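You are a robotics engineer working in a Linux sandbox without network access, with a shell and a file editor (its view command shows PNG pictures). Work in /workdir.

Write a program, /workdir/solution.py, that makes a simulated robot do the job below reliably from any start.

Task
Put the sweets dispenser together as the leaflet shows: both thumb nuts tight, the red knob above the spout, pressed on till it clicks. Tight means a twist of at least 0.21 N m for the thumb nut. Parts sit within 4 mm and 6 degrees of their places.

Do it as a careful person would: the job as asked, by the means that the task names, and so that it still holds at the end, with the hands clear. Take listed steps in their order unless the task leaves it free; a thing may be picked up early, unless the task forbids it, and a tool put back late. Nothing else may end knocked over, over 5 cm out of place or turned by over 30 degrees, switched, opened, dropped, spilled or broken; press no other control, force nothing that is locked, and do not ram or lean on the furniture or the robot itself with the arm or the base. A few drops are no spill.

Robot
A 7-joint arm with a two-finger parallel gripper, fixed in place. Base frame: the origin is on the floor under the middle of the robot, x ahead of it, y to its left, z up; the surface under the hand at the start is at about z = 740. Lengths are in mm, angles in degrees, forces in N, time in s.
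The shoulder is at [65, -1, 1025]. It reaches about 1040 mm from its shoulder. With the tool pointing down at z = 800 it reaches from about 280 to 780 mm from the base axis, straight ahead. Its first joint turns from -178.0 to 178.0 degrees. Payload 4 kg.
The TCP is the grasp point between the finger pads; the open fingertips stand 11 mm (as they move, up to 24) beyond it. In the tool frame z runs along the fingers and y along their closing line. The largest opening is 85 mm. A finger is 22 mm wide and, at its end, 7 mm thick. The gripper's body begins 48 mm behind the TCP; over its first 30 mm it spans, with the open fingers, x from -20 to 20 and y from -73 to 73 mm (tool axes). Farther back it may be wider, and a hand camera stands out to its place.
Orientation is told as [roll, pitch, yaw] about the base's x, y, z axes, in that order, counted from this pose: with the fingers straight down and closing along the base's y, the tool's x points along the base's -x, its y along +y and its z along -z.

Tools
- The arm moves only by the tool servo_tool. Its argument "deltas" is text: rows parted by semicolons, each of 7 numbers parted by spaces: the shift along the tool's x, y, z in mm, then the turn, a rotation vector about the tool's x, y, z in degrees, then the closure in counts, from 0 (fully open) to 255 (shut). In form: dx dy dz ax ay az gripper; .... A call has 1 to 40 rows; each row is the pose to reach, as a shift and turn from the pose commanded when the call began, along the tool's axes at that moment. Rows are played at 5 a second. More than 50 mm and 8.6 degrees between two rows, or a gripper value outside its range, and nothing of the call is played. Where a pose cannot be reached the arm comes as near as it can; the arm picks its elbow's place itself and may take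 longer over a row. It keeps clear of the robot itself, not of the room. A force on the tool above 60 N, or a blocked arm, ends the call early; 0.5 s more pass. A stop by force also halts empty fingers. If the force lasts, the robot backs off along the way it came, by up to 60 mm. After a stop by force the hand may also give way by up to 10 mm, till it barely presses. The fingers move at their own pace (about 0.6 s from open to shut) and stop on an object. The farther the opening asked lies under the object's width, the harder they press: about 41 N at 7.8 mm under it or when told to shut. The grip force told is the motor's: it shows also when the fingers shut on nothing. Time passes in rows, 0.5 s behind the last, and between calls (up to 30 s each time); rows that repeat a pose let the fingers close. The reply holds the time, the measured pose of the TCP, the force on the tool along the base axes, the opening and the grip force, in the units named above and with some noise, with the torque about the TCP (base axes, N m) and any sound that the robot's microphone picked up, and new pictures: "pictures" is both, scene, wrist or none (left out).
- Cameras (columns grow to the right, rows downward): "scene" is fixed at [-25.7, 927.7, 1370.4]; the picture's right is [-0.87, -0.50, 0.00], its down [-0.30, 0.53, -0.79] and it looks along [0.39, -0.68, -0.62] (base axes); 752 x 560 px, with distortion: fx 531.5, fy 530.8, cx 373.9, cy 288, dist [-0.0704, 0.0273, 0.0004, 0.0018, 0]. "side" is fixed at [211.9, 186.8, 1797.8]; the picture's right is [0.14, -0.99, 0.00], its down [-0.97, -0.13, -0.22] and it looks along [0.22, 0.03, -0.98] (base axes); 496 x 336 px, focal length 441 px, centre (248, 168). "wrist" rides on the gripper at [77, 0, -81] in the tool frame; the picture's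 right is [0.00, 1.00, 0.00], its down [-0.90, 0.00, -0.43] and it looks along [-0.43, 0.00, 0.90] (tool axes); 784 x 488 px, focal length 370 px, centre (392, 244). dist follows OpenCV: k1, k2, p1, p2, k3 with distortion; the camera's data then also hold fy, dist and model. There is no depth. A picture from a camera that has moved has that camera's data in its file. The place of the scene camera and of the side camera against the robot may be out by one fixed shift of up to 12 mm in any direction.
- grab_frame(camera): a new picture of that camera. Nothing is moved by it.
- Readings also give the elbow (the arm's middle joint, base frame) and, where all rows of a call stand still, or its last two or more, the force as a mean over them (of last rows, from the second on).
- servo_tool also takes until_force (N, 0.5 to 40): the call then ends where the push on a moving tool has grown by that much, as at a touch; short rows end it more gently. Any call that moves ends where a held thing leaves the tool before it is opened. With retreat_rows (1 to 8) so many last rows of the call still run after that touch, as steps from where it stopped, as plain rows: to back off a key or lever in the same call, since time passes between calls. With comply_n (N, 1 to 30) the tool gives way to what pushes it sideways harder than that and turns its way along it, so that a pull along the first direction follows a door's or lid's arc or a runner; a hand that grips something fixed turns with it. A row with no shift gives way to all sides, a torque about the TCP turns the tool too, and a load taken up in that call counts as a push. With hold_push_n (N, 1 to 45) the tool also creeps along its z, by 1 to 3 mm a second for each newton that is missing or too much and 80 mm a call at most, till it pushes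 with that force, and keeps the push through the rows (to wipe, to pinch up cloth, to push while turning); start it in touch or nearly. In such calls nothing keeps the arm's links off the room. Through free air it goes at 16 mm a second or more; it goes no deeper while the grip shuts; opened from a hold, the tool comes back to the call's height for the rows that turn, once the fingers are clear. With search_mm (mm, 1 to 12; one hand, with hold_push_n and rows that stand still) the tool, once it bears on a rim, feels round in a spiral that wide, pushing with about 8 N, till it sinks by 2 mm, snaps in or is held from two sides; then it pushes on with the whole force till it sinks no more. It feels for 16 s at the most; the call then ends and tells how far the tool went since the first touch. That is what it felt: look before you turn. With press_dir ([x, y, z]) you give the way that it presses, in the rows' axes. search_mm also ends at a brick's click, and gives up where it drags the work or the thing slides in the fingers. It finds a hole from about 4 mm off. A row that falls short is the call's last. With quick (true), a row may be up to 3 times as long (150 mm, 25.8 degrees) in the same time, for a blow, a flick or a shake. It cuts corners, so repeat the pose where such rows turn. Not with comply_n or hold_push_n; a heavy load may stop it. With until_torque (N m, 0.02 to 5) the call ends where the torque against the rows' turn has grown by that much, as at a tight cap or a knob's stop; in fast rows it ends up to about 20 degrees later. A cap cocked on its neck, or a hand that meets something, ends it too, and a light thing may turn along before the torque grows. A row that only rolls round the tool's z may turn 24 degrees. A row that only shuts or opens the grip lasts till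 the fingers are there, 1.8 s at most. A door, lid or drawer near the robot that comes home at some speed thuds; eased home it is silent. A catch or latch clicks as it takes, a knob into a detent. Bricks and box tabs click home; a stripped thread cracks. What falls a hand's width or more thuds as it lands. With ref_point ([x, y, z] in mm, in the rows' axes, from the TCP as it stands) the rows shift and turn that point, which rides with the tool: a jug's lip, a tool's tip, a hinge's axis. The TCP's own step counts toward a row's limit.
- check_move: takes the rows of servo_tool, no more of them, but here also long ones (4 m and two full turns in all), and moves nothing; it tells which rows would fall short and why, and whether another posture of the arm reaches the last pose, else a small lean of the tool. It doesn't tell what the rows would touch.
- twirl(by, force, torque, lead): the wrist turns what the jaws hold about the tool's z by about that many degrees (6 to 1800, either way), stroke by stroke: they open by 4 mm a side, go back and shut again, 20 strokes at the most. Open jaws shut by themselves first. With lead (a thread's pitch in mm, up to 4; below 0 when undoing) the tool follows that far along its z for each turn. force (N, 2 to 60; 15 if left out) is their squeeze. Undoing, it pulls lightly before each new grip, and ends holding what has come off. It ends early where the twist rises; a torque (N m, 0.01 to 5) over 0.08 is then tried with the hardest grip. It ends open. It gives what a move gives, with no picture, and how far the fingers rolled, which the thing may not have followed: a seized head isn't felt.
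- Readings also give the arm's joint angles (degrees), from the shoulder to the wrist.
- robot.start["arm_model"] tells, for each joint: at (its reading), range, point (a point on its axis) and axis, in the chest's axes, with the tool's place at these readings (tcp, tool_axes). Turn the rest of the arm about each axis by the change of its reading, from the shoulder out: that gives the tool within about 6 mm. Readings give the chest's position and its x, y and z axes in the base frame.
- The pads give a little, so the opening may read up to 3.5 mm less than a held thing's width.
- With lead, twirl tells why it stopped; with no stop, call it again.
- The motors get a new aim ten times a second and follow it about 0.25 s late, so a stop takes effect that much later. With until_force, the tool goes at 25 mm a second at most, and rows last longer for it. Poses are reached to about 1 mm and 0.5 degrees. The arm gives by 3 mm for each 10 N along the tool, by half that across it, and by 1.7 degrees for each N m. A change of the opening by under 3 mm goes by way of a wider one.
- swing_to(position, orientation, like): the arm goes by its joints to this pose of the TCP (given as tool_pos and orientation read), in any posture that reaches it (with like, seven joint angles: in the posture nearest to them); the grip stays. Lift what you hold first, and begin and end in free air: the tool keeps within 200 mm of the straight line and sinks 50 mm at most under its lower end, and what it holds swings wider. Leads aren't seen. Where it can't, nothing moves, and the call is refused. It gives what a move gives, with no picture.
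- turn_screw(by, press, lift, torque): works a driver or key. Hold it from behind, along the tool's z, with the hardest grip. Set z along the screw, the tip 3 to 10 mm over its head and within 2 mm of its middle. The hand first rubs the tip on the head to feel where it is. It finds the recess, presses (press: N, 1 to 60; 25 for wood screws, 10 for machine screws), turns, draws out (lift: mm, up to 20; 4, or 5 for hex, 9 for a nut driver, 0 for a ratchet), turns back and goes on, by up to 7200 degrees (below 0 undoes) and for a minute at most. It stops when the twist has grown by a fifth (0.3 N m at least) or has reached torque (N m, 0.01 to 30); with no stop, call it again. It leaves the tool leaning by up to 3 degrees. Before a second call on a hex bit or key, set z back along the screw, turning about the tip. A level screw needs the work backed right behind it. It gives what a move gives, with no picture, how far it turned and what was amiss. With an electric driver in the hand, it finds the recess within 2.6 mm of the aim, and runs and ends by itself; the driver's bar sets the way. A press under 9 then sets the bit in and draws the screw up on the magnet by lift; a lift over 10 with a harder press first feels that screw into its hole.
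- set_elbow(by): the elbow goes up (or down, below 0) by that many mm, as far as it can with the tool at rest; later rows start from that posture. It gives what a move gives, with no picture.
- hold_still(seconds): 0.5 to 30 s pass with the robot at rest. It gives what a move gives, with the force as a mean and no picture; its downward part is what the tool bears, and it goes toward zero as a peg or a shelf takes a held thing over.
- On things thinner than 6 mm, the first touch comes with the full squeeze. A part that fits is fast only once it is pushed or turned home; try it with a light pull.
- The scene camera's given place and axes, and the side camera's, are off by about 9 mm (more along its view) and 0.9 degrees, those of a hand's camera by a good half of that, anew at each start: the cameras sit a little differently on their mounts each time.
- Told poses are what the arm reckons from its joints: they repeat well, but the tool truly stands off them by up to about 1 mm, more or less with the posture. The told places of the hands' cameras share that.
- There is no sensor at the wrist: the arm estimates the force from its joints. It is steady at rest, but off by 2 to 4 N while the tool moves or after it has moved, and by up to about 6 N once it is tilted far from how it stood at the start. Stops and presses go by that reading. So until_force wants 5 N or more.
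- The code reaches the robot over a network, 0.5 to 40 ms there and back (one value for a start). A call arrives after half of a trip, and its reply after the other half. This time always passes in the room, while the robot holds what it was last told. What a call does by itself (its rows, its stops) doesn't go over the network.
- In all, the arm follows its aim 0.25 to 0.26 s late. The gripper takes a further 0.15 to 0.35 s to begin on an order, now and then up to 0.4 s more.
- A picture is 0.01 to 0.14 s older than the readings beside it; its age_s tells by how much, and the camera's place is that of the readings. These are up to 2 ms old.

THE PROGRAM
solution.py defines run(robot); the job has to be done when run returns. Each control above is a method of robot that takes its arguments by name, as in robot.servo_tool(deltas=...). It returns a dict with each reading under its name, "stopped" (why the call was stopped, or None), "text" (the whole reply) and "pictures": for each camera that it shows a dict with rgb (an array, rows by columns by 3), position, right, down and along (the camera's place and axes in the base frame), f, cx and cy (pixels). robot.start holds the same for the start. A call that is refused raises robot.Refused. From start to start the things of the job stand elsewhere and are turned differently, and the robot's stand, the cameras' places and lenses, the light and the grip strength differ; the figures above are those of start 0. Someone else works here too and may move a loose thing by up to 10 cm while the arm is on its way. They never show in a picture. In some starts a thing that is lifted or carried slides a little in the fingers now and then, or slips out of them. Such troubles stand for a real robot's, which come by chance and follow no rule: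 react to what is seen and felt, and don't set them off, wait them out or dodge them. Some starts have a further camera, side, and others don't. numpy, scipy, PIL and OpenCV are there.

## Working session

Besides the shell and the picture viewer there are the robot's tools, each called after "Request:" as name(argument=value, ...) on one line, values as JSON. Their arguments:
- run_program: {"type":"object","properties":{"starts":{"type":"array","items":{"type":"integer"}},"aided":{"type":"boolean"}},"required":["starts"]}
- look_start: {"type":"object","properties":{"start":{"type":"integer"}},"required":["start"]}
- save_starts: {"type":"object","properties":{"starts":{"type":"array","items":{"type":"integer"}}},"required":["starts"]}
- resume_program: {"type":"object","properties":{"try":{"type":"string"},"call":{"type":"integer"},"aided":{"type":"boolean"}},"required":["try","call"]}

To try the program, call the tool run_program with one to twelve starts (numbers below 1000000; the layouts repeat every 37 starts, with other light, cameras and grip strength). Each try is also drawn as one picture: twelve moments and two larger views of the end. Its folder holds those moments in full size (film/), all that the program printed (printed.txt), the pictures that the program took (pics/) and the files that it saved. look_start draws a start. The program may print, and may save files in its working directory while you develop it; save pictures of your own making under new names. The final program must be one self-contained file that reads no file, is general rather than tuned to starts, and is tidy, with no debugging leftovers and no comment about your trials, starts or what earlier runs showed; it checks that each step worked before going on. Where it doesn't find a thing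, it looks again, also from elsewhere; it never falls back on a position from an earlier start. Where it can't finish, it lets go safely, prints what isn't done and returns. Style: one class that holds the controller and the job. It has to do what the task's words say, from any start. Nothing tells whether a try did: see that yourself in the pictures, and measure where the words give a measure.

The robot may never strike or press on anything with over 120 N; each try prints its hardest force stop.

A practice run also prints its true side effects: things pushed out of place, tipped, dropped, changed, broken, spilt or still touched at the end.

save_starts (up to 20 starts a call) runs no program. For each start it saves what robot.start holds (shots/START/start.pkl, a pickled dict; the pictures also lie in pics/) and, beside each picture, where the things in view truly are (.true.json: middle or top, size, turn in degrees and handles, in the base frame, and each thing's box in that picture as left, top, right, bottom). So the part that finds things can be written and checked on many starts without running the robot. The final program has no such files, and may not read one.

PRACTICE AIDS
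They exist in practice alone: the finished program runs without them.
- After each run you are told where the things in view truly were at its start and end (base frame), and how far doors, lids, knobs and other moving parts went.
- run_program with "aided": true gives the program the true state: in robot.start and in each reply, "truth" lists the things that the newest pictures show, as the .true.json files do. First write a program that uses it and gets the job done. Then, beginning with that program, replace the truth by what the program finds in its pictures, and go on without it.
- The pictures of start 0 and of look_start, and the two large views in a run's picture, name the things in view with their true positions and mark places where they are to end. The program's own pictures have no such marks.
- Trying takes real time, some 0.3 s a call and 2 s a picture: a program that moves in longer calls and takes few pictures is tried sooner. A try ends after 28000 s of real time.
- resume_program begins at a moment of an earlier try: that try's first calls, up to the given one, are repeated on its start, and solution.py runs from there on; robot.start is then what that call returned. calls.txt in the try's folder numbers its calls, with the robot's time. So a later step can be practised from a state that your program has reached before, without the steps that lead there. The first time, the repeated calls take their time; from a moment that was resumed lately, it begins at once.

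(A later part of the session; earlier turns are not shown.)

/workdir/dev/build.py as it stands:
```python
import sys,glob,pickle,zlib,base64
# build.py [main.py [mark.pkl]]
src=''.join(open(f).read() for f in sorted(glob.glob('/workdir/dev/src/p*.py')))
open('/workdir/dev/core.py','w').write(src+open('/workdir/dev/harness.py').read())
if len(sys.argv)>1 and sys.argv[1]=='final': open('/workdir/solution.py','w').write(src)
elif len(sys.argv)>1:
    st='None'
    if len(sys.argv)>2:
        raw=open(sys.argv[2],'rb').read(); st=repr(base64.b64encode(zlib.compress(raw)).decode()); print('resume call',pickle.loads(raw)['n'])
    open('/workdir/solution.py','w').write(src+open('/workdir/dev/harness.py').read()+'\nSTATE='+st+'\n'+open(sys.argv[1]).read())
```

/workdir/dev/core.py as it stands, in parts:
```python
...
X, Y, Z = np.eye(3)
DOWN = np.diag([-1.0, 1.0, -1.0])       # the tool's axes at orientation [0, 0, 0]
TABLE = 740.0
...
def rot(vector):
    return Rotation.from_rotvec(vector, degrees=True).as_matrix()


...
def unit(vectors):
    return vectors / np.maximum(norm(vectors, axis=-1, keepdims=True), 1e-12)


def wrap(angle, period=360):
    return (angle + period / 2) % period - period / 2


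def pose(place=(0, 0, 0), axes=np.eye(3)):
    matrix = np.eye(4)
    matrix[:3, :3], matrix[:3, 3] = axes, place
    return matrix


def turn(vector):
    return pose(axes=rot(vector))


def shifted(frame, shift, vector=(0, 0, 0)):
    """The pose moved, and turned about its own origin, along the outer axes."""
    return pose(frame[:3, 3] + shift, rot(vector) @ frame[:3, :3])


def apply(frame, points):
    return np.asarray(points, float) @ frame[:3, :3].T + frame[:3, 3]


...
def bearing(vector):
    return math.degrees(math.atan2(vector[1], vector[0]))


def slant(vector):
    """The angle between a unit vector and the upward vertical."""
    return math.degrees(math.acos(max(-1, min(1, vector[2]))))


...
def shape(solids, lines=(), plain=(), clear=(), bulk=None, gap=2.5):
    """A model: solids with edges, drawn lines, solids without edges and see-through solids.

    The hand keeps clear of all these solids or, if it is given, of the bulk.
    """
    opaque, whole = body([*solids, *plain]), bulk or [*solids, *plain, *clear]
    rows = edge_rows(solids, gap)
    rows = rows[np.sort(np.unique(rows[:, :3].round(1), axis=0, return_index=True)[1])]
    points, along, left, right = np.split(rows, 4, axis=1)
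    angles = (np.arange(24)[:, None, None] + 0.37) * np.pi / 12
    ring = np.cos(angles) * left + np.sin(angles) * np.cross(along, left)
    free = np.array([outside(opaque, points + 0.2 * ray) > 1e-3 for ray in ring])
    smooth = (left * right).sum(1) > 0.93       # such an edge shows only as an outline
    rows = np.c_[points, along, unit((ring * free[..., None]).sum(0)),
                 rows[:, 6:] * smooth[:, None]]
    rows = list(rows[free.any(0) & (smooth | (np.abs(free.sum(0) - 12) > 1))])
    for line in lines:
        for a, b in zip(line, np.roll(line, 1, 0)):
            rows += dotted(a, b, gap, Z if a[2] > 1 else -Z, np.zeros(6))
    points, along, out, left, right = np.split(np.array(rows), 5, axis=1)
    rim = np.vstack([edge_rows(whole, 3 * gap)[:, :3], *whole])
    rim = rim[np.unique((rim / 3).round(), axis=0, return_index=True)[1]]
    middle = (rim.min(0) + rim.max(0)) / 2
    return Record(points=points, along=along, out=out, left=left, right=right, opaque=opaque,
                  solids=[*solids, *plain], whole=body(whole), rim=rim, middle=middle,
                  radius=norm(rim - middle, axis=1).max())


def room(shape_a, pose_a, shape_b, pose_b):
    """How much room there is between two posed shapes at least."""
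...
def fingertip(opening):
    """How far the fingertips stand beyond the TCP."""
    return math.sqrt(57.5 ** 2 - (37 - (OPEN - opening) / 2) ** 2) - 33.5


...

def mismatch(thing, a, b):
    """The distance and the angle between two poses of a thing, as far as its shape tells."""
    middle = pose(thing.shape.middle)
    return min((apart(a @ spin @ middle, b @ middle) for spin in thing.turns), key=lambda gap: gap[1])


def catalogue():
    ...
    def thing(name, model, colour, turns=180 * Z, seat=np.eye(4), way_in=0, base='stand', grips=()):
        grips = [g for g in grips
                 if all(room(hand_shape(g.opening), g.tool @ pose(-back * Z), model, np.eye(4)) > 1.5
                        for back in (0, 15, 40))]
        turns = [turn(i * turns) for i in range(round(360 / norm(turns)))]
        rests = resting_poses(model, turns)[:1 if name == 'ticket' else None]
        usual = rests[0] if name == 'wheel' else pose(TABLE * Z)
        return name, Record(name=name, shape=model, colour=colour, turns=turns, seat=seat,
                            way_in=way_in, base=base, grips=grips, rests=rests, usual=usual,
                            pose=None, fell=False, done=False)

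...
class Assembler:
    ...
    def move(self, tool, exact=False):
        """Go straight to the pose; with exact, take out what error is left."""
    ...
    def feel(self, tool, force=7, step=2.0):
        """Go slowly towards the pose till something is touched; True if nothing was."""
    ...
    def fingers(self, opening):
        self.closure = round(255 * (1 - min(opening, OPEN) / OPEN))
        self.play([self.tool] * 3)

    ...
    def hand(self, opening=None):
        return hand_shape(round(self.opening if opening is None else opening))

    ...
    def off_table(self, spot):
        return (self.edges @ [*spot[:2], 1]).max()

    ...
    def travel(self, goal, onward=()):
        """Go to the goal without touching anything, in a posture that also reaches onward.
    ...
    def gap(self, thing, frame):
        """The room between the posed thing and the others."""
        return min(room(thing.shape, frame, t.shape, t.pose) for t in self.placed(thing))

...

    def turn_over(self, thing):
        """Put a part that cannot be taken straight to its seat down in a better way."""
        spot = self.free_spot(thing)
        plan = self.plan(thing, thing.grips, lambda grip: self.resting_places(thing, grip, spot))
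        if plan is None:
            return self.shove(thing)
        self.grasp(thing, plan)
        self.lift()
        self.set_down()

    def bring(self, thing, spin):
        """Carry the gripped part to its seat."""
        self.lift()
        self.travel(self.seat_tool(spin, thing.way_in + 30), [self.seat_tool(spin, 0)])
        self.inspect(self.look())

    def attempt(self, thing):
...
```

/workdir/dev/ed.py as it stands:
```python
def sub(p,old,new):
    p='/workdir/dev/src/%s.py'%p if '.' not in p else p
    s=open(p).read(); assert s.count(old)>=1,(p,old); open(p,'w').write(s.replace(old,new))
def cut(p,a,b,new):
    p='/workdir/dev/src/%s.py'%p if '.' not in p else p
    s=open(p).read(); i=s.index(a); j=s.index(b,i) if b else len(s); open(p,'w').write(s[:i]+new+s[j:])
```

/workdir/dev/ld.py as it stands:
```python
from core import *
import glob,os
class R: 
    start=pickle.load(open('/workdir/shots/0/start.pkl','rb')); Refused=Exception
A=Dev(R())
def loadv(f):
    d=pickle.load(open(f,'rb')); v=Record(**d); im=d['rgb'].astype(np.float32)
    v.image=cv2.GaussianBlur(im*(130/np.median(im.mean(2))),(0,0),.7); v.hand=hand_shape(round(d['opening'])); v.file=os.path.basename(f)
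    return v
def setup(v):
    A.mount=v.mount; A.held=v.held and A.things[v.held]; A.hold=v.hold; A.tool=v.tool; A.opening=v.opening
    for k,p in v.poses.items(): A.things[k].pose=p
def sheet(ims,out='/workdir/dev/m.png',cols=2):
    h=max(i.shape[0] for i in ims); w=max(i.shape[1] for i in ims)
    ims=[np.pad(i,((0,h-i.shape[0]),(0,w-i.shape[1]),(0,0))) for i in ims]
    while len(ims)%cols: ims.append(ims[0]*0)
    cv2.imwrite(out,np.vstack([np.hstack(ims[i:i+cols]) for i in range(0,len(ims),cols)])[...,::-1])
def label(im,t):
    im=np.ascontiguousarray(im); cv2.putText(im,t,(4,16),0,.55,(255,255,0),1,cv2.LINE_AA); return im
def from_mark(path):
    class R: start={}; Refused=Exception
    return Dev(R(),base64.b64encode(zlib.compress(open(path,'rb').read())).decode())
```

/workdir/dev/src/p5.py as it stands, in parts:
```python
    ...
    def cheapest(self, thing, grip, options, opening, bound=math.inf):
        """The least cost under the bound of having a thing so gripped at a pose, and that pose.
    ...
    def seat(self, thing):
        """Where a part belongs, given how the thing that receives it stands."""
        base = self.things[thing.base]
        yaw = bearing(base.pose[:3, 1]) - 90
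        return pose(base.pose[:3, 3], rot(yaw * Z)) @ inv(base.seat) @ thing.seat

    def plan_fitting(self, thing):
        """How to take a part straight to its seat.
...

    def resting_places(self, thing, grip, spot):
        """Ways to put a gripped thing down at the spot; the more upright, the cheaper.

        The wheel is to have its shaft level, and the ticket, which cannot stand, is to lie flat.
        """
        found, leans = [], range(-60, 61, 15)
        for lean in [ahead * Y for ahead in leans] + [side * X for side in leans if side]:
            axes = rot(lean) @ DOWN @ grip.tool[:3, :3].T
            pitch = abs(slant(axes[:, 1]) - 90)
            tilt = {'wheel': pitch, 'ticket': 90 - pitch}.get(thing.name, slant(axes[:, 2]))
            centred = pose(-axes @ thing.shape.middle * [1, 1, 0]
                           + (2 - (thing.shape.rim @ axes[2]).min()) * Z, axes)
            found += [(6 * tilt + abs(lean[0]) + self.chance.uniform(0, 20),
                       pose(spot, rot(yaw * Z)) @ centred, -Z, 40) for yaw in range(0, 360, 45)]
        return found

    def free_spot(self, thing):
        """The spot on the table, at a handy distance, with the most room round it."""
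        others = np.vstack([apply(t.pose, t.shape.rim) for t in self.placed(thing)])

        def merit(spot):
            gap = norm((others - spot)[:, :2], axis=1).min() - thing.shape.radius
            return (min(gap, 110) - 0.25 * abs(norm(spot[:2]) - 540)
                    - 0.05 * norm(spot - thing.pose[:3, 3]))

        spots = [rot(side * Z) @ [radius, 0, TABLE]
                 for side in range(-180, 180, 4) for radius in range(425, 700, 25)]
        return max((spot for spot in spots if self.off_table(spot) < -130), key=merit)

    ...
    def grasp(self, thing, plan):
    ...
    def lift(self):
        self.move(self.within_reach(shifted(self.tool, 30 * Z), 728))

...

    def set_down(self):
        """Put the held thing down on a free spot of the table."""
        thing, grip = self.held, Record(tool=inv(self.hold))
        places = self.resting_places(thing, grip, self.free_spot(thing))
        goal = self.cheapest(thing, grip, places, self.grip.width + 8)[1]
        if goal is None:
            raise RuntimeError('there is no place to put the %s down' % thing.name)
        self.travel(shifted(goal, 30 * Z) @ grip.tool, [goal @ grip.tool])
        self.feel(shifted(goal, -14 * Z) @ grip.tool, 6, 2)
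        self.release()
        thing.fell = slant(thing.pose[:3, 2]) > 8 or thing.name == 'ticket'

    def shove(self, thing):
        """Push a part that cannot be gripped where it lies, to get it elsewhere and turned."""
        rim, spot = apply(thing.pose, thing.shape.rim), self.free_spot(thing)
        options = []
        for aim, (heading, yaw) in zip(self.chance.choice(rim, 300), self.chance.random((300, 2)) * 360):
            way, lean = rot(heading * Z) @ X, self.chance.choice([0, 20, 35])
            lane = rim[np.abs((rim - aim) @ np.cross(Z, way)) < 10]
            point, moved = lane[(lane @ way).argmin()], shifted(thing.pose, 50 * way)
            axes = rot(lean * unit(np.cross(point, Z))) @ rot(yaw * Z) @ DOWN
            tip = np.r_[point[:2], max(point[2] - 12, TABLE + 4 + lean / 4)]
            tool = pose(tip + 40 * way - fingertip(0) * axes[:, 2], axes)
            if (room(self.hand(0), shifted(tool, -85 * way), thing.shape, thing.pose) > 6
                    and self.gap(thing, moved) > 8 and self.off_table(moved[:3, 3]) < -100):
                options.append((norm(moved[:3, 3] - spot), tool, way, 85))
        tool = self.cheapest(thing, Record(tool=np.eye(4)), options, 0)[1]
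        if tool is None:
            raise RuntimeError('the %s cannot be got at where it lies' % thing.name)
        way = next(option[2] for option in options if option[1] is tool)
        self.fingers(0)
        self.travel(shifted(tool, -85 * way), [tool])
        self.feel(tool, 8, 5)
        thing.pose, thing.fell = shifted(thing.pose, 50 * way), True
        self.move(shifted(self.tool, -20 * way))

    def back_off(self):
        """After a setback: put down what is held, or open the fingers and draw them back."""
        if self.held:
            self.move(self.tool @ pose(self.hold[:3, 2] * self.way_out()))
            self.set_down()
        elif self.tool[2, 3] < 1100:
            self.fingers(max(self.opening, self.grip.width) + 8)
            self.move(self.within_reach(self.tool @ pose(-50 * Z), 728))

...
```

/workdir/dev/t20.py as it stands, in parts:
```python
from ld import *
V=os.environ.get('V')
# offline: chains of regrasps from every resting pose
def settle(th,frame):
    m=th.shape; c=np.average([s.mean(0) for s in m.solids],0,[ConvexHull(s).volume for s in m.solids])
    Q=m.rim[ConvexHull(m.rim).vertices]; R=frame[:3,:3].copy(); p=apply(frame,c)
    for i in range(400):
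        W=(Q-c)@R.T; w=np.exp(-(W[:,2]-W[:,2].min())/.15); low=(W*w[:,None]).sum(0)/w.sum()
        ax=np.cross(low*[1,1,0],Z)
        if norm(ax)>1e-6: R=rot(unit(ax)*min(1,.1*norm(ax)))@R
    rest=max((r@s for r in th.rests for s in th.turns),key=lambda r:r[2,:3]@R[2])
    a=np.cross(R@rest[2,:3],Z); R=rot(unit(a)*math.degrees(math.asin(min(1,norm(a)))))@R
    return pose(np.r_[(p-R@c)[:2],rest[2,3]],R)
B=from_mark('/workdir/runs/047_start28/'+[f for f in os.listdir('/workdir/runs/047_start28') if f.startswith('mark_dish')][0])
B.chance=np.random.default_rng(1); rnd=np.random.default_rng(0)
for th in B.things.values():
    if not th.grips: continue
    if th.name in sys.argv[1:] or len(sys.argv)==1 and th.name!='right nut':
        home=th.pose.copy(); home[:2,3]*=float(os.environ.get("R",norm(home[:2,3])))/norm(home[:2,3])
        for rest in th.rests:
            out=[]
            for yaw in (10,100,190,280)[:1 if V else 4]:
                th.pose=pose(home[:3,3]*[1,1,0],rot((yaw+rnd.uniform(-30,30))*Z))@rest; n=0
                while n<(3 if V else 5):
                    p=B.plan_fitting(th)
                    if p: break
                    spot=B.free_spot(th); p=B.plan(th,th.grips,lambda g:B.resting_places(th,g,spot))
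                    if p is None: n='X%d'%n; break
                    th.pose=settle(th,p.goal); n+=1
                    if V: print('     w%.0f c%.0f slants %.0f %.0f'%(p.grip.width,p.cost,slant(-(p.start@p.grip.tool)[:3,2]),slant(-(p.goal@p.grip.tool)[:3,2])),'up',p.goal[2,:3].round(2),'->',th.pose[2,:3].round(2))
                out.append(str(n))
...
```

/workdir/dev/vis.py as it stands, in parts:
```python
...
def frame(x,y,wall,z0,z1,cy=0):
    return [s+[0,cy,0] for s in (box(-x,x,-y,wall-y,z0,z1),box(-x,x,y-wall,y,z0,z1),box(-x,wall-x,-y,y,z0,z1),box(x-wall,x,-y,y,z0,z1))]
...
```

Request:
run_program(starts=[1,2,17,11], aided=true)

```text
start 1: the program ran to its end; ended at 1411 s after 728 calls; force stops 0; side effects: none; picture: runs/052_start1/film.png
truly, at the start (base frame, mm): catch dish middle [486.0, 216.0, 751.0], turned 81.0 degrees; wheel housing middle [162.0, 377.0, 766.0], turned -90.0 degrees; paddle wheel middle [126.0, 639.0, 759.0], turned -17.0 degrees; sweets hopper middle [259.0, 700.0, 797.0], turned -61.0 degrees; hopper baffle middle [780.0, 237.0, 770.0], turned 179.0 degrees; hopper lid middle [279.0, 237.0, 754.0], turned -42.0 degrees; sweets ticket middle [681.0, 143.0, 770.0], turned -47.0 degrees; thumb nut middle [61.0, 680.0, 747.0], turned 44.0 degrees; thumb nut middle [656.0, 36.0, 747.0], turned -111.0 degrees; dispenser knob middle [522.0, 83.0, 752.0], turned 144.0 degrees; dispenser stand middle [358.0, 386.0, 808.0], turned -45.0 degrees; leaflet middle [598.0, 522.0, 873.0], turned -27.0 degrees; ticket rest middle [682.0, 145.0, 748.0], turned -47.0 degrees
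truly, at the end (base frame, mm): catch dish middle [320.0, 348.0, 761.0], turned 134.0 degrees; wheel housing middle [389.0, 417.0, 836.0], turned -45.0 degrees; paddle wheel middle [384.0, 411.0, 840.0], turned -45.0 degrees; sweets hopper middle [389.0, 417.0, 921.0], turned -45.0 degrees; hopper baffle middle [780.0, 237.0, 770.0], turned 179.0 degrees; hopper lid middle [279.0, 237.0, 754.0], turned -42.0 degrees; sweets ticket middle [681.0, 143.0, 770.0], turned -47.0 degrees; thumb nut middle [61.0, 680.0, 747.0], turned 44.0 degrees; thumb nut middle [656.0, 36.0, 747.0], turned -111.0 degrees; dispenser knob middle [522.0, 83.0, 752.0], turned 144.0 degrees; dispenser stand middle [358.0, 386.0, 808.0], turned -45.0 degrees; leaflet middle [598.0, 522.0, 873.0], turned -27.0 degrees
N 31.4 dish:1 dish:1 dish:2 housing:1 housing:1 housing:1 wheel:1 wheel:1 hopper:1 hopper:1 hopper:1

start 2: the program ran to its end; ended at 1662 s after 890 calls; force stops 0; side effects: none; picture: runs/052_start2/film.png
truly, at the start (base frame, mm): catch dish middle [560.0, 15.0, 751.0], turned -42.0 degrees; wheel housing middle [223.0, 388.0, 766.0], turned 163.0 degrees; paddle wheel middle [67.0, 662.0, 759.0], turned -16.0 degrees; sweets hopper middle [200.0, 732.0, 797.0], turned 162.0 degrees; hopper baffle middle [688.0, 218.0, 770.0], turned -142.0 degrees; hopper lid middle [612.0, 327.0, 754.0], turned 151.0 degrees; sweets ticket middle [594.0, 138.0, 770.0], turned -51.0 degrees; thumb nut middle [133.0, 563.0, 747.0], turned -78.0 degrees; thumb nut middle [520.0, 380.0, 747.0], turned -119.0 degrees; dispenser knob middle [479.0, 155.0, 752.0], turned -103.0 degrees; dispenser stand middle [358.0, 457.0, 808.0], turned -45.0 degrees; ticket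 rest middle [595.0, 140.0, 748.0], turned -51.0 degrees
truly, at the end (base frame, mm): catch dish middle [319.0, 420.0, 761.0], turned 135.0 degrees; wheel housing middle [389.0, 488.0, 836.0], turned 135.0 degrees; paddle wheel middle [381.0, 481.0, 840.0], turned -45.0 degrees; sweets hopper middle [389.0, 488.0, 921.0], turned 135.0 degrees; hopper baffle middle [688.0, 218.0, 770.0], turned -142.0 degrees; hopper lid middle [612.0, 327.0, 754.0], turned 151.0 degrees; sweets ticket middle [594.0, 138.0, 770.0], turned -51.0 degrees; thumb nut middle [133.0, 563.0, 747.0], turned -78.0 degrees; thumb nut middle [520.0, 380.0, 747.0], turned -119.0 degrees; dispenser knob middle [479.0, 155.0, 752.0], turned -103.0 degrees; dispenser stand middle [358.0, 457.0, 808.0], turned -45.0 degrees; leaflet middle [610.0, 635.0, 873.0], turned -50.0 degrees; ticket rest middle [595.0, 140.0, 748.0], turned -51.0 degrees
N 26.3 dish:2 dish:2 dish:1 housing:1 housing:2 housing:1 wheel:1 wheel:1 hopper:1 hopper:1 hopper:1

start 17: the program ran to its end; ended at 2243 s after 1043 calls; force stops 0; side effects: w disp hopper was dropped, not set down; w disp dish was dropped, not set down; picture: runs/052_start17/film.png
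truly, at the start (base frame, mm): catch dish middle [523.0, -335.0, 751.0], turned -46.0 degrees; wheel housing middle [365.0, -247.0, 766.0], turned 81.0 degrees; paddle wheel middle [447.0, 168.0, 759.0], turned -41.0 degrees; sweets hopper middle [601.0, 259.0, 797.0], turned -91.0 degrees; hopper baffle middle [471.0, -547.0, 770.0], turned -4.0 degrees; hopper lid middle [619.0, -61.0, 754.0], turned -95.0 degrees; sweets ticket middle [533.0, -441.0, 770.0], turned -86.0 degrees; thumb nut middle [675.0, 77.0, 747.0], turned -35.0 degrees; thumb nut middle [384.0, -383.0, 747.0], turned -70.0 degrees; dispenser knob middle [320.0, -444.0, 752.0], turned -117.0 degrees; ticket rest middle [535.0, -441.0, 748.0], turned -86.0 degrees; dispenser stand middle [476.0, -80.0, 808.0], turned -90.0 degrees
truly, at the end (base frame, mm): catch dish middle [489.0, -198.0, 761.0], turned -54.0 degrees; wheel housing middle [521.0, -80.0, 836.0], turned 90.0 degrees; paddle wheel middle [511.0, -80.0, 840.0], turned -90.0 degrees; sweets hopper middle [521.0, -80.0, 921.0], turned 90.0 degrees; hopper baffle middle [471.0, -547.0, 770.0], turned -4.0 degrees; hopper lid middle [619.0, -61.0, 754.0], turned -95.0 degrees; sweets ticket middle [533.0, -441.0, 770.0], turned -86.0 degrees; thumb nut middle [675.0, 77.0, 747.0], turned -35.0 degrees; thumb nut middle [384.0, -383.0, 747.0], turned -70.0 degrees; dispenser knob middle [320.0, -444.0, 752.0], turned -117.0 degrees; dispenser stand middle [476.0, -80.0, 808.0], turned -90.0 degrees; leaflet middle [829.0, -137.0, 873.0], turned -88.0 degrees
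N 20.5 dish:1 dish:10 FAIL:dish housing:1 housing:2 housing:1 wheel:1 wheel:1 hopper:1 hopper:3 hopper:1

start 11: the program ran to its end; ended at 2249 s after 1225 calls; force stops 0; side effects: none; picture: runs/052_start11/film.png
truly, at the start (base frame, mm): catch dish middle [647.0, 111.0, 751.0], turned -170.0 degrees; wheel housing middle [401.0, 264.0, 766.0], turned -29.0 degrees; paddle wheel middle [97.0, 601.0, 759.0], turned -51.0 degrees; sweets hopper middle [247.0, 752.0, 797.0], turned 149.0 degrees; hopper baffle middle [631.0, 390.0, 770.0], turned 4.0 degrees; hopper lid middle [521.0, 517.0, 754.0], turned -22.0 degrees; sweets ticket middle [512.0, 104.0, 770.0], turned -39.0 degrees; thumb nut middle [222.0, 543.0, 747.0], turned -167.0 degrees; thumb nut middle [142.0, 420.0, 747.0], turned -110.0 degrees; dispenser knob middle [750.0, 291.0, 752.0], turned -18.0 degrees; dispenser stand middle [358.0, 457.0, 808.0], turned -45.0 degrees
truly, at the end (base frame, mm): catch dish middle [320.0, 419.0, 761.0], turned -46.0 degrees; wheel housing middle [389.0, 488.0, 836.0], turned -45.0 degrees; paddle wheel middle [383.0, 482.0, 840.0], turned 135.0 degrees; sweets hopper middle [30.0, 664.0, 769.0], turned -4.0 degrees; hopper baffle middle [631.0, 390.0, 770.0], turned 4.0 degrees; hopper lid middle [521.0, 517.0, 754.0], turned -22.0 degrees; sweets ticket middle [512.0, 104.0, 770.0], turned -39.0 degrees; thumb nut middle [222.0, 543.0, 747.0], turned -167.0 degrees; thumb nut middle [142.0, 420.0, 747.0], turned -110.0 degrees; dispenser knob middle [750.0, 291.0, 752.0], turned -18.0 degrees; dispenser stand middle [358.0, 457.0, 808.0], turned -45.0 degrees
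N 28.2 dish:2 dish:1 dish:1 housing:1 housing:2 housing:1 wheel:1 wheel:1 hopper:1 hopper:10 FAIL:hopper
```

```bash
cd /workdir; f(){ grep -v "swing\]\|== mark\|inspect\|follow_stand" | awk '/  find /{last=$0; next} {if(last!=""){print last; last=""} print}' | sed 's/ cpu.*//; s/stopped in row//; s/; the commanded pose.*//' | cut -c1-150; }; awk '/DROP dish/{n++} n>=2' runs/052_start17/log.txt | awk '/DROP housing/{exit} 1' | f | head -70; echo ......; awk '/DROP hopper/{n++} n>=1' runs/052_start17/log.txt | f | head -70
```

```text
  DROP dish 13 23 [ 454. -163.  951.]
Setback: the dish slipped out of the fingers.
  at t 201.6 call 113 tool [ 454. -163.  951.] open 0.0
  TRUTH moved dish [484.0, -201.0, 760.0] -63.0 170 46
  find dish v[31, 32, 33] 1.08 at [ 705. -524.  766.] up [ 0.    1.   -0.01] yaw -250 err [ 221. -323.    6.] tyaw -63.0 tilt 170
  plan dish None
  plan dish 446 (grip 90 w21, 30, 59)
  v034 place_again dish 0.00 d [0. 0. 0.] [0. 0. 0.]
Setback: the dish is not where it was.
  at t 285.2 call 143 tool [ 670. -469.  892.] open 42.0
  find dish v[43, 44, 45] 0.85 at [ 484. -201.  761.] up [-0.1   0.07 -0.99] yaw -243 err [-0. -0.  1.] tyaw -63.0 tilt 170
  plan dish None
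  plan dish None
Setback: the dish cannot be got at where it lies.
  at t 381.2 call 181 tool [ 444. -103.  937.] open 50.1
  find dish v[50, 51, 52] 0.95 at [ 483. -200.  760.] up [-0.07 -0.04 -1.  ] yaw -244 err [-1.  1. -0.] tyaw -63.0 tilt 170
  plan dish None
  plan dish None
Setback: the dish cannot be got at where it lies.
  at t 473.4 call 208 tool [ 444. -104.  938.] open 58.0
  find dish v[57, 58, 59] 0.88 at [ 483. -200.  760.] up [-0.06 -0.06 -1.  ] yaw -243 err [-1.  1.  0.] tyaw -63.0 tilt 170
  plan dish None
  plan dish None
Setback: the dish cannot be got at where it lies.
  at t 566.9 call 235 tool [ 443. -105.  938.] open 66.1
  find dish v[64, 65, 66] 0.85 at [ 483. -200.  760.] up [-0.07 -0.04 -1.  ] yaw -243 err [-1.  1.  0.] tyaw -63.0 tilt 170
  plan dish None
  plan dish None
Setback: the dish cannot be got at where it lies.
  at t 657.5 call 262 tool [ 444. -104.  936.] open 73.9
  find dish v[71, 72, 73] 0.79 at [ 484. -200.  758.] up [0.09 0.02 1.  ] yaw -242 err [-0.  1. -2.] tyaw -63.0 tilt 170
  plan dish None
  plan dish None
Setback: the dish cannot be got at where it lies.
  at t 752.1 call 290 tool [ 444. -104.  938.] open 82.0
  find dish v[78, 79, 80] 0.79 at [ 484. -200.  758.] up [0.09 0.04 0.99] yaw -242 err [-0.  1. -2.] tyaw -63.0 tilt 170
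  plan dish None
  plan dish None
Setback: the dish cannot be got at where it lies.
  at t 848.7 call 317 tool [ 443. -104.  938.] open 84.8
  find dish v[85, 86, 87] 0.81 at [ 484. -201.  759.] up [0.09 0.05 1.  ] yaw -243 err [-0.  0. -1.] tyaw -63.0 tilt 170
  plan dish None
  plan dish None
Setback: the dish cannot be got at where it lies.
  at t 940.6 call 343 tool [ 443. -104.  938.] open 84.8
  find dish v[92, 93, 94] 0.87 at [ 483. -200.  760.] up [-0.07  0.01 -1.  ] yaw -243 err [-1.  1.  0.] tyaw -63.0 tilt 170
  plan dish None
  plan dish None
Setback: the dish cannot be got at where it lies.
  at t 1025.6 call 370 tool [ 443. -104.  937.] open 84.8
Stopped gave up
  at t 1055.7 call 372 tool [438. -92. 986.] open 84.8
  find housing v[95, 96] 1.15 at [ 365. -248.  766.] up [-0. -0.  1.] yaw 81 err [-0. -1.  0.] tyaw 81.0 tilt 0
  plan housing 2 (grip 0 w58, 0, 0)
  v097 place_again housing 0.80 d [-0.2 -0.1 -0. ] [-0.   0.   0.1] err [-0.5 -0.7  0.5] yaw -0.0 tilt 0
  v098 place_again housing 0.73 d [-0.   0.3 -0. ] [ 0.   0.  -0.1] err [-0.5 -0.4  0.5] yaw -0.1 tilt 0
  v099 place_again housing 0.78 d [ 0.4  0.4 -0. ] [-0.   0.  -0.2] err [-0.1 -1.   0.5] yaw -0.4 tilt 0
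   [402 heard: thud]
......
  DROP hopper 3 54 [602. 259. 992.]
Setback: the hopper slipped out of the fingers.
  at t 1742.2 call 758 tool [602. 259. 992.] open 0.0
  find hopper v[180, 181, 182] 1.32 at [601. 256. 797.] up [-0. -0.  1.] yaw 90 err [ 0. -1.  0.] tyaw -90.0 tilt 0
  plan hopper 7 (grip 0 w58, 0, 0)
  v183 place_again hopper 0.89 d [ 0. -0. -0.] [0. 0. 0.] err [ 0.2 -0.5  0. ] yaw 0.0 tilt 0
  v184 place_again hopper 0.83 d [ 0.1  0.2 -0. ] [ 0.  0. -0.] err [ 0.2 -0.3  0. ] yaw -0.0 tilt 0
  v185 place_again hopper 0.82 d [ 0.1 -0.  -0. ] [ 0.  0. -0.] err [ 0.3 -0.3 -1. ] yaw -0.1 tilt 0
   [799 heard: thud]
  DROP hopper 5 54 [ 602.  249. 1018.]
Setback: the hopper slipped out of the fingers.
  at t 1825.2 call 801 tool [ 602.  249. 1018.] open 0.0
  TRUTH moved hopper [713.0, 251.0, 769.0] -97.0 90 111
  find hopper v[189, 190, 191] 1.01 at [713. 250. 768.] up [-0.  1.  0.] yaw 64 err [-0. -1. -1.] tyaw -97.0 tilt 90
  plan hopper None
  plan hopper 429 (grip 110 w5, 0, 59)
  v192 place_again hopper 0.89 d [ 0.2  0.1 -0. ] [0.  0.  0.1] err [-0.3 -1.1 -0.6] yaw -19.3 tilt 90
  v193 place_again hopper 0.74 d [-0.5  0.5 -0. ] [ 0.  0. -0.] err [-0.8 -0.6 -0.6] yaw -19.3 tilt 90
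  v194 place_again hopper 0.77 d [-0.4 -0.3 -0. ] [0.  0.  0.5] err [-0.1 -0.5 -0.6] yaw -18.9 tilt 90
  at t 1939.3 call 871 tool [391. 191. 798.] open 12.9
  TRUTH moved hopper [456.0, 331.0, 769.0] 9.0 90 41
  find hopper v[199, 200, 201] 1.15 at [456. 330. 768.] up [-0.  1. -0.] yaw 53 err [ 0. -1. -1.] tyaw 9.0 tilt 90
  plan hopper None
  plan hopper 436 (grip 110 w5, 0, 59)
  v202 place_again hopper 0.86 d [ 0.6 -0.1 -0. ] [-0.  -0.  -0.1] err [ 1.  -0.6 -0.8] yaw 44.1 tilt 90
  v203 place_again hopper 0.81 d [-1.1 -0.3 -0. ] [-0.  -0.  -0.1] err [ 0.  -0.9 -0.8] yaw 44.0 tilt 90
  v204 place_again hopper 0.86 d [ 0.3  0.2 -0. ] [-0.  -0.  -0.3] err [-0.3 -0.7 -0.8] yaw 43.7 tilt 90
  at t 2039.8 call 928 tool [366. 366. 798.] open 12.9
  TRUTH moved hopper [434.0, 291.0, 797.0] -88.0 0 32
  find hopper v[209, 210, 211] 1.30 at [434. 291. 797.] up [-0.  0.  1.] yaw -268 err [-0. -0.  0.] tyaw -88.0 tilt 0
  plan hopper 6 (grip 0 w58, 0, 0)
  v212 place_again hopper 0.92 d [-0.2 -0.  -0. ] [ 0.  0. -0.] err [-0.4 -0.4  0.5] yaw -0.4 tilt 0
  v213 place_again hopper 0.78 d [-0.6 -0.2 -0. ] [-0.  0. -0.] err [-1.  -0.6  0.5] yaw -0.4 tilt 0
  v214 place_again hopper 0.83 d [-0.2  0.  -0. ] [0.  0.  0.1] err [-0.2 -0.6 -0.5] yaw -0.3 tilt 0
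   [984 heard: thud]
  DROP hopper 21 52 [ 502.  163. 1019.]
Setback: the hopper slipped out of the fingers.
  at t 2140.5 call 986 tool [ 502.  163. 1019.] open 0.0
  find hopper v[219, 220, 221] 1.33 at [497. 178. 797.] up [-0. -0.  1.] yaw 32 err [-1. -1. -0.] tyaw -148.0 tilt 0
  plan hopper 4 (grip 0 w58, 0, 0)
  v222 place_again hopper 0.93 d [ 0.2  0.1 -0. ] [ 0.  -0.   0.1] err [-0.4 -1.2 -0.3] yaw -0.2 tilt 0
  v223 place_again hopper 0.81 d [-0.2 -0.2 -0. ] [ 0.  -0.  -0.1] err [-0.6 -1.3 -0.3] yaw -0.3 tilt 0
  v224 place_again hopper 0.86 d [ 0.5 -0.1 -0. ] [ 0.  -0.   0.1] err [-0.1 -0.4 -1.3] yaw -0.2 tilt 0
  offer True short 0.6 [0.1, -1.5, 3.5]
  v229 confirm hopper 0.93 d [-0.2  0.6 -1.1] [-0.1  0.1  0. ] err [-0.7 -0.4 -1.6] yaw -0.0 tilt 0
  seated True [-0.4  0.5 -0.5] [0.8 0.2]
The hopper is in place.
```

```bash
cd /workdir; for s in 1 2 17 11; do echo "--- $s"; grep "DROP\|heard" runs/052_start$s/log.txt | sed 's/ *\[[0-9]* heard:/ h/; s/DROP//' | tr -s ' ' | tr '\n' ';'; echo; done; cat runs/052_start17/printed.txt; ls runs/052_start17 | grep -v "^v\|^mark"; grep -il "dropped, not" runs/*/*.txt | head
```

```text
--- 1
 dish 1 17 [462. 219. 861.]; h thud]; dish 6 17 [424. 256. 953.]; dish 2 33 [498. 234. 893.]; h thud]; housing 5 21 [177. 384. 963.]; housing 1 21 [158. 378. 873.]; housing 1 21 [158. 378. 872.]; h thud]; wheel 8 18 [244. 575. 982.]; wheel 0 12 [322. 563. 853.]; hopper 2 18 [259. 699. 960.]; hopper 0 18 [255. 708. 901.]; hopper 4 18 [ 246. 681. 1019.];
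--- 2
 h thud]; dish 25 48 [496. 267. 952.]; h thud]; dish 4 22 [444. 260. 931.]; dish 1 14 [460. 221. 868.]; h thud]; housing 4 11 [266. 419. 913.]; h thud]; housing 11 59 [183. 415. 957.]; housing 2 17 [484. 259. 903.]; h thud]; wheel 6 18 [144. 642. 982.]; h thud]; wheel 7 16 [197. 489. 975.]; hopper 1 17 [251. 711. 940.]; h thud]; hopper 5 17 [ 274. 688. 1030.]; h thud]; hopper 4 17 [ 247. 702. 1030.];
--- 17
 dish 2 23 [ 505. -353. 891.]; h thud]; dish 13 23 [ 454. -163. 951.]; h thud]; housing 8 16 [ 451. -176. 962.]; h thud]; housing 11 46 [ 381. -297. 971.]; housing 0 26 [402. 383. 843.]; wheel 1 16 [440. 186. 883.]; h thud]; wheel 4 17 [414. 208. 977.]; hopper 3 54 [602. 259. 992.]; h thud]; hopper 5 54 [ 602. 249. 1018.]; h thud]; hopper 21 52 [ 502. 163. 1019.];
--- 11
 h thud]; dish 4 28 [644. 134. 952.]; dish 1 20 [575. 224. 861.]; h thud]; dish 4 20 [573. 226. 951.]; h thud]; housing 6 17 [408. 310. 963.]; housing 0 17 [403. 268. 843.]; housing 1 20 [435. 206. 873.]; wheel 1 17 [117. 592. 882.]; wheel 0 17 [131. 574. 851.]; h thud]; hopper 5 16 [ 308. 677. 1031.]; h thud]; hopper 5 14 [ 283. 664. 1008.];
N 20.5 dish:1 dish:10 FAIL:dish housing:1 housing:2 housing:1 wheel:1 wheel:1 hopper:1 hopper:3 hopper:1
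calls.txt
film
film.png
log.txt
pics
printed.txt
solution.py
```

```bash
cd /workdir; f(){ grep -v "swing\]\|== mark\|inspect\|follow_stand\|place_again" | awk '/  find /{last=$0; next} {if(last!=""){print last; last=""} print}' | sed 's/ cpu.*//; s/stopped in row//; s/; the commanded pose.*//' | cut -c1-150; }; awk '/DROP hopper/{n++} n>=2' runs/052_start11/log.txt | f | head -70
```

```text
  DROP hopper 5 14 [ 283.  664. 1008.]
Setback: the hopper slipped out of the fingers.
  at t 1275.0 call 698 tool [ 283.  664. 1010.] open 0.0
  TRUTH moved hopper [111.0, 610.0, 769.0] 167.0 90 180
  find hopper v[156, 157, 158] 1.00 at [112. 609. 768.] up [0. 1. 0.] yaw 26 err [ 1. -1. -1.] tyaw 167.0 tilt 90
  plan hopper None
  plan hopper 424 (grip 90 w5, 14, 59)
  at t 1374.7 call 754 tool [ 52. 544. 811.] open 12.9
  find hopper v[166, 167, 168] 1.16 at [ 36. 659. 768.] up [0. 1. 0.] yaw -49 err [ 1. -1. -1.] tyaw 52.0 tilt 90
  plan hopper None
  plan hopper 418 (grip 110 w5, 0, 59)
  at t 1479.3 call 814 tool [ 98. 575. 798.] open 12.9
  TRUTH moved hopper [34.0, 728.0, 769.0] -8.0 90 54
  find hopper v[174, 175, 176] 1.19 at [ 35. 727. 769.] up [-0.  1.  0.] yaw -259 err [ 1. -1. -0.] tyaw -8.0 tilt 90
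  plan hopper None
  plan hopper 422 (grip 90 w5, 14, 59)
  at t 1577.6 call 869 tool [ 97. 562. 806.] open 13.7
  find hopper v[184, 185, 186] 1.13 at [ 38. 665. 768.] up [-0.  1. -0.] yaw 29 err [ 2. -0. -1.] tyaw -10.0 tilt 90
  plan hopper None
  plan hopper 418 (grip 90 w5, 14, 59)
  at t 1694.7 call 929 tool [ 96. 563. 812.] open 12.9
  find hopper v[194, 195, 196] 1.11 at [ 26. 655. 768.] up [-0.  1. -0.] yaw 41 err [ 1. -0. -1.] tyaw -7.0 tilt 90
  plan hopper None
  plan hopper 418 (grip 90 w5, 14, 59)
  at t 1800.1 call 987 tool [ 97. 561. 809.] open 12.9
  TRUTH moved hopper [25.0, 642.0, 769.0] -4.0 90 32
  find hopper v[204, 205, 206] 1.08 at [ 26. 641. 768.] up [-0.  1. -0.] yaw 17 err [ 1. -1. -1.] tyaw -4.0 tilt 90
  plan hopper None
  plan hopper 425 (grip 90 w5, 14, 59)
  at t 1900.7 call 1042 tool [ 96. 562. 809.] open 14.4
  TRUTH moved hopper [33.0, 645.0, 769.0] -8.0 90 31
  find hopper v[214, 215, 216] 1.11 at [ 34. 644. 768.] up [-0.    1.   -0.01] yaw 1 err [ 1. -1. -1.] tyaw -8.0 tilt 90
  plan hopper None
  plan hopper 418 (grip 90 w5, 14, 59)
  at t 2005.0 call 1098 tool [ 97. 563. 811.] open 12.9
  find hopper v[224, 225, 226] 1.13 at [ 30. 662. 768.] up [-0.    1.   -0.01] yaw 4 err [ 1. -0. -1.] tyaw -6.0 tilt 90
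  plan hopper None
  plan hopper 412 (grip 90 w5, 14, 59)
  at t 2122.9 call 1159 tool [ 95. 562. 813.] open 14.4
  find hopper v[234, 235, 236] 1.14 at [ 34. 664. 768.] up [-0.  1. -0.] yaw 74 err [ 1. -1. -1.] tyaw -9.0 tilt 90
  plan hopper None
  plan hopper 414 (grip 90 w5, 14, 59)
  at t 2244.6 call 1221 tool [ 97. 563. 807.] open 14.4
Stopped gave up
  at t 2247.2 call 1223 tool [ 97. 522. 831.] open 22.0
```

```bash
cd /workdir/dev; python3 - <<'E'
from ed import *
sub('p1b','''def mismatch(thing, a, b):''','''def toppling(thing, up):
    """The cost of letting a thing go with that direction up: how far it falls, and what way up."""
    ends, usual = [np.array([(rest @ spin)[2, :3] for rest in rests for spin in thing.turns])
                   for rests in (thing.rests, [thing.usual])]
    ways = unit(np.linspace(up, ends, 15))
    heights = (ways @ (thing.shape.middle - thing.shape.corners).T).max(2)
    ends = ends[(heights - np.minimum.accumulate(heights)).max(0) < 0.7]    # no climb on the way
    fall, askew = np.degrees(np.arccos(np.clip([ends @ up, (ends @ usual.T).max(1)], -1, 1)))
    return max(3 * fall + 5 * askew, default=1000)


def mismatch(thing, a, b):''')
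sub('p1',"""rim=rim, middle=middle,
                  radius=""","""rim=rim, middle=middle,
                  corners=rim[ConvexHull(rim).vertices], radius=""")
cut('p5',"    def resting_places","    def free_spot",'''    def resting_places(self, thing, grip, spot):
        """Ways to put a gripped thing down at the spot; chance picks among the equally good."""
        found, leans = [], range(-60, 61, 15)
        for lean in [ahead * Y for ahead in leans] + [side * X for side in leans if side]:
            axes = rot(lean) @ DOWN @ grip.tool[:3, :3].T
            cost = toppling(thing, axes[2]) + abs(lean[0])
            centred = pose(-axes @ thing.shape.middle * [1, 1, 0]
                           + (2 - (thing.shape.rim @ axes[2]).min()) * Z, axes)
            found += [(cost + self.chance.uniform(0, 30), pose(spot, rot(yaw * Z)) @ centred, -Z, 40)
                      for yaw in range(0, 360, 45)]
        return found

''')
s=open('t20.py').read()
s=s.replace("[ConvexHull(s).volume for s in m.solids])\n","[ConvexHull(s).volume for s in m.solids])\n    if th.name=='hopper': c=np.array([0,0,53.])\n").replace("n<(3 if V else 5)","n<(4 if V else 7)")
open('t20.py','w').write(s)
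E
python3 build.py; time OMP_NUM_THREADS=1 python3 t20.py
```

```text
dish [ 0. -0. -1.] 2 2 2 2
dish [0. 0. 1.] 0 0 0 0
dish [-0.  1.  0.] 1 1 0 0
dish [ 1. -0. -0.] 1 1 0 1
housing [ 0.  0. -1.] 2 2 2 2
housing [1. 0. 0.] 1 1 1 1
housing [-0.  1. -0.] 0 0 0 0
housing [0. 0. 1.] 0 0 0 0
wheel [1. 0. 0.] 0 0 0 0
wheel [ 0.87 -0.    0.5 ] 0 0 0 0
wheel [-0. -1.  0.] 0 0 0 0
wheel [-0.  1. -0.] 1 1 1 1
hopper [0. 0. 1.] 0 0 0 0
hopper [ 0.  1. -0.] 1 2 0 7
hopper [ 0.89 -0.   -0.45] 1 1 1 7
hopper [ 0. -0. -1.] 7 7 X0 7
left nut [ 0.  0. -1.] 7 7 7 7
left nut [-0. -0.  1.] 0 0 0 0
left nut [0.99 0.13 0.  ] 1 1 1 1
knob [-0. -0.  1.] 0 0 0 0
Still running in the background as job /tmp/bash_jobs.1000/68abbb8bda46 (pid 10521).
```

```bash
kill -- -$(cat /tmp/bash_jobs.1000/68abbb8bda46/pid); cd /workdir/dev; python3 - <<'E'
from ed import *
cut('p1b','def toppling','def mismatch','')
sub('p1',"""rim=rim, middle=middle,
                  corners=rim[ConvexHull(rim).vertices], radius=""","""rim=rim, middle=middle,
                  radius=""")
cut('p5',"    def resting_places","    def free_spot",'''    def resting_places(self, thing, grip, spot, aim=0):
        """Ways to put a gripped thing down at the spot; the nearer its tilt to aim, the cheaper."""
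        found, leans = [], range(-60, 61, 15)
        for lean in [ahead * Y for ahead in leans] + [side * X for side in leans if side]:
            axes = rot(lean) @ DOWN @ grip.tool[:3, :3].T
            cost = 6 * abs(tilt_of(thing, axes) - aim) + abs(lean[0])
            centred = pose(-axes @ thing.shape.middle * [1, 1, 0]
                           + (2 - (thing.shape.rim @ axes[2]).min()) * Z, axes)
            found += [(cost + self.chance.uniform(0, 40), pose(spot, rot(yaw * Z)) @ centred, -Z, 40)
                      for yaw in range(0, 360, 45)]
        return found

''')
sub('p1b','''def mismatch(thing, a, b):''','''def tilt_of(thing, frame):
    """How far a thing is from standing upright; the wheel and the ticket can only lie."""
    pitch = abs(slant(frame[:3, 1]) - 90)
    return {'wheel': pitch, 'ticket': 90 - pitch}.get(thing.name, slant(frame[:3, 2]))


def mismatch(thing, a, b):''')
sub('p5','''    def set_down(self):
        """Put the held thing down on a free spot of the table."""
        thing, grip = self.held, Record(tool=inv(self.hold))
        places = self.resting_places(thing, grip, self.free_spot(thing))
''','''    def set_down(self, aim=0):
        """Put the held thing down on a free spot of the table, tilted by about aim."""
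        thing, grip = self.held, Record(tool=inv(self.hold))
        places = self.resting_places(thing, grip, self.free_spot(thing), aim)
''')
cut('p6',"    def turn_over","    def bring",'''    def turn_over(self, thing):
        """Put a part that cannot be taken straight to its seat down in a better way.

        If standing it up does not help, it is only turned round every other time.
        """
        thing.regrips += 1
        spot = self.free_spot(thing)
        aim = tilt_of(thing, thing.pose) if thing.regrips > 2 and thing.regrips % 2 else 0
        plan = self.plan(thing, thing.grips, lambda grip: self.resting_places(thing, grip, spot, aim))
        if plan is None:
            return self.shove(thing)
        self.grasp(thing, plan)
        self.lift()
        self.set_down(aim)

''')
sub('p1b',"pose=None, fell=False, done=False)","pose=None, fell=False, regrips=0, done=False)")
cut('p5',"    def shove","    def back_off",'''    def pushes(self, thing):
        """Random ways to push a part by 50 mm, each with its cost and the tool's last pose."""
        rim, spot = apply(thing.pose, thing.shape.rim), self.free_spot(thing)
        least = min(8, self.gap(thing, thing.pose)) - 1
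        for aim in self.chance.choice(rim, 400):
            heading, yaw, lean, sink = self.chance.uniform(0, [360, 360, 35, 20])
            way, height = rot(heading * Z) @ X, max(aim[2] - sink, TABLE + 3 + lean / 4)
            lane = rim[(np.abs((rim - aim) @ np.cross(Z, way)) < 10) & (rim[:, 2] > height + 3)]
            moved = shifted(thing.pose, 50 * way)
            if len(lane) and self.gap(thing, moved) > least and self.off_table(moved[:3, 3]) < -100:
                axes = rot(lean * unit(np.cross(aim, Z))) @ rot(yaw * Z) @ DOWN
                tip = np.r_[lane[(lane @ way).argmin(), :2], height]
                tool = pose(tip + 40 * way - fingertip(0) * axes[:, 2], axes)
                if room(self.hand(0), shifted(tool, -65 * way), thing.shape, thing.pose) > 4:
                    yield norm(moved[:3, 3] - spot), tool, way, 65

    def shove(self, thing):
        """Push a part that cannot be gripped where it lies, to get it elsewhere and turned."""
        options = list(self.pushes(thing))
        tool = self.cheapest(thing, Record(tool=np.eye(4)), options, 0)[1]
        if tool is None:
            raise RuntimeError('the %s cannot be got at where it lies' % thing.name)
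        way = next(option[2] for option in options if option[1] is tool)
        self.fingers(0)
        self.travel(shifted(tool, -65 * way), [tool])
        self.feel(tool, 8, 5)
        thing.pose, thing.fell = shifted(thing.pose, 50 * way), True
        self.move(shifted(self.tool, -20 * way))

''')
s=open('t20.py').read()
s=s.replace("p=B.plan(th,th.grips,lambda g:B.resting_places(th,g,spot))","aim=tilt_of(th,th.pose) if n>1 and n%2==0 else 0; p=B.plan(th,th.grips,lambda g:B.resting_places(th,g,spot,aim))")
open('t20.py','w').write(s)
open('t26.py','w').write('''from ld import *
# offline: can parts that lie about the stand be gripped or pushed?
B=from_mark('/workdir/runs/052_start17/'+sorted(f for f in os.listdir('/workdir/runs/052_start17') if f.startswith('mark_dish'))[0]) if sys.argv[1]=='17' else from_mark('/workdir/runs/047_start28/'+[f for f in os.listdir('/workdir/runs/047_start28') if f.startswith('mark_dish')][0])
B.chance=np.random.default_rng(1); rnd=np.random.default_rng(0); S=B.things['stand']
for th in B.things.values():
    if not th.grips: continue
    if th.name!='right nut':
        out=[]; t0=time.time()
        while len(out)<12:
            rest=th.rests[rnd.integers(len(th.rests))]; at=[rnd.uniform(-170,170),rnd.uniform(-180,90),0]
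            f=pose(apply(S.pose,at)*[1,1,0],rot(rnd.uniform(0,360)*Z))@rest
            if B.gap(th,f)<0: f=shifted(f,10.5*Z)
            if not -0.1<B.gap(th,f)<25: continue
            th.pose=f; spot=B.free_spot(th)
            r='D' if B.plan_fitting(th) else 't' if B.plan(th,th.grips,lambda g:B.resting_places(th,g,spot)) else 's' if B.cheapest(th,Record(tool=np.eye(4)),list(B.pushes(th)),0)[1] is not None else 'X(%d %d %s)'%(at[0],at[1],rest[2,:3].round(1))
            out.append(r)
        print(th.name,' '.join(out),'%.0fs'%(time.time()-t0),flush=True)
    th.pose=B.seat(th); th.done=True
''')
E
python3 build.py; (OMP_NUM_THREADS=1 timeout 550 python3 t26.py 17 > o1.txt 2>&1 &) ; OMP_NUM_THREADS=1 timeout 550 python3 t20.py hopper 'left nut' ticket; sleep 100; cat o1.txt
```

```text
hopper [0. 0. 1.] 0 0 0 0
hopper [ 0.  1. -0.] 7 0 7 7
hopper [ 0.89 -0.   -0.45] 1 1 1 2
hopper [ 0. -0. -1.] 1 1 1 1
left nut [ 0.  0. -1.] 2 2 2 2
left nut [-0. -0.  1.] 0 0 0 0
left nut [0.99 0.13 0.  ] 1 1 1 1
ticket [-0.  1. -0.] 0 0 1 1
dish t t t D D t D D D D s D 34s
housing t t t D D t t t D t t t 41s
wheel t D D D D t D t D D D D 53s
hopper D t t t t t D D D D t t 17s
```

```bash
cd /workdir/dev; cat o1.txt | tail -5; cat > t27.py <<'E'
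from ld import *
B=from_mark('/workdir/runs/047_start28/'+[f for f in os.listdir('/workdir/runs/047_start28') if f.startswith('mark_hopper')][0])
th=B.things['hopper']; spot=B.free_spot(th); print(spot,norm(spot[:2]),bearing(spot))
for r in (450,520,590,660,730):
    o=[]
    for yaw in range(0,360,30):
        f=turn(yaw*Z)@th.rests[1]; f=shifted(f,(unit(spot*[1,1,0])*r-apply(f,th.shape.middle))*[1,1,0]); th.pose=f
        p=B.plan_fitting(th); o.append('%d:%s'%(wrap(bearing(f[:3,2])-bearing(spot)),'%.0f'%p.cost if p else '-'))
    print(r,' '.join(o))
E
OMP_NUM_THREADS=1 python3 t27.py
```

```text
dish t t t D D t D D D D s D 34s
housing t t t D D t t t D t t t 41s
wheel t D D D D t D t D D D D 53s
hopper D t t t t t D D D D t t 17s
[ 22.68467286 649.60403756 740.        ] 650.0 88.0
450 2:- 32:- 61:- 92:- 122:226 152:259 -178:- -148:- -118:177 -88:219 -57:275 -28:-
520 2:- 32:- 61:- 92:- 122:232 152:261 -178:- -148:183 -118:181 -88:234 -57:- -28:-
590 2:- 32:- 61:- 92:- 122:238 152:276 -178:- -148:163 -118:207 -88:207 -57:- -28:-
660 2:- 32:- 61:- 92:- 122:- 152:224 -178:179 -148:162 -118:220 -88:222 -57:- -28:-
730 2:- 32:- 61:- 92:- 122:- 152:217 -178:156 -148:168 -118:190 -88:- -57:- -28:-
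```

```bash
cd /workdir/dev; python3 - <<'E'
from ed import *
sub('p5',"""        found, leans = [], range(-60, 61, 15)
""","""        found, leans = [], range(-60, 61, 15)
        yaws = self.chance.permutation(range(0, 360, 45))      # in a random order of liking
""")
sub('p5',"""            found += [(cost + self.chance.uniform(0, 40), pose(spot, rot(yaw * Z)) @ centred, -Z, 40)
                      for yaw in range(0, 360, 45)]
""","""            found += [(cost + 20 * rank, pose(spot, rot(yaw * Z)) @ centred, -Z, 40)
                      for rank, yaw in enumerate(yaws)]
""")
s=open('t20.py').read()
s=s.replace("th.pose=settle(th,p.goal); n+=1","g=B.cheapest(th,p.grip,B.resting_places(th,p.grip,spot,aim),p.grip.width+8)[1]; th.pose=settle(th,g); n+=1").replace("'->',th.pose[2,:3].round(2))","'->',th.pose[2,:3].round(2),round(wrap(bearing(th.pose[:3,2])-bearing(spot))))").replace("[:1 if V else 4]","[:2 if V else 4]").replace("(4 if V else 7)","(7 if V else 11)")
open('t20.py','w').write(s)
E
python3 build.py; V=1 OMP_NUM_THREADS=1 timeout 500 python3 t20.py hopper | head -40; cat o1.txt; ps aux | grep t26 | head -3
```

```text
hopper [0. 0. 1.] 0 0
     w5 c434 slants 15 60 up [0.13 0.48 0.87] -> [0. 1. 0.] 60
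     w5 c426 slants 0 60 up [-0.   -0.5   0.87] -> [ 0. -1.  0.] 2
     w5 c131 slants 0 15 up [ 0.26 -0.97  0.  ] -> [ 0. -1.  0.] 47
     w5 c483 slants 0 45 up [-0.   -0.71  0.71] -> [ 0. -1.  0.] 2
     w5 c136 slants 15 15 up [ 0.5  -0.87  0.  ] -> [-0. -1. -0.] -133
hopper [ 0.  1. -0.] X0 5
     w58 c430 slants 12 60 up [0.71 0.   0.71] -> [0. 0. 1.] 77
hopper [ 0.89 -0.   -0.45] 0 1
     w58 c637 slants 60 60 up [-0.87  0.    0.5 ] -> [0. 0. 1.] -178
     w58 c695 slants 45 60 up [0.97 0.   0.26] -> [ 0.89  0.   -0.45] 2
     w58 c563 slants 3 60 up [0.87 0.   0.5 ] -> [-0. -0.  1.] -178
hopper [ 0. -0. -1.] 1 2
dish t t t D D t D D D D s D 34s
housing t t t D D t t t D t t t 41s
wheel t D D D D t D t D D D D 53s
hopper D t t t t t D D D D t t 17s
left nut t X(-101 73 [1.  0.1 0. ]) t t t t t t D D t t 78s
agent    10546  0.0  0.0   7696  3264 ?        S    06:31   0:00 timeout 550 python3 t26.py 17
agent    10593  0.0  0.0   4320  2660 ?        S    06:35   0:00 grep t26
```

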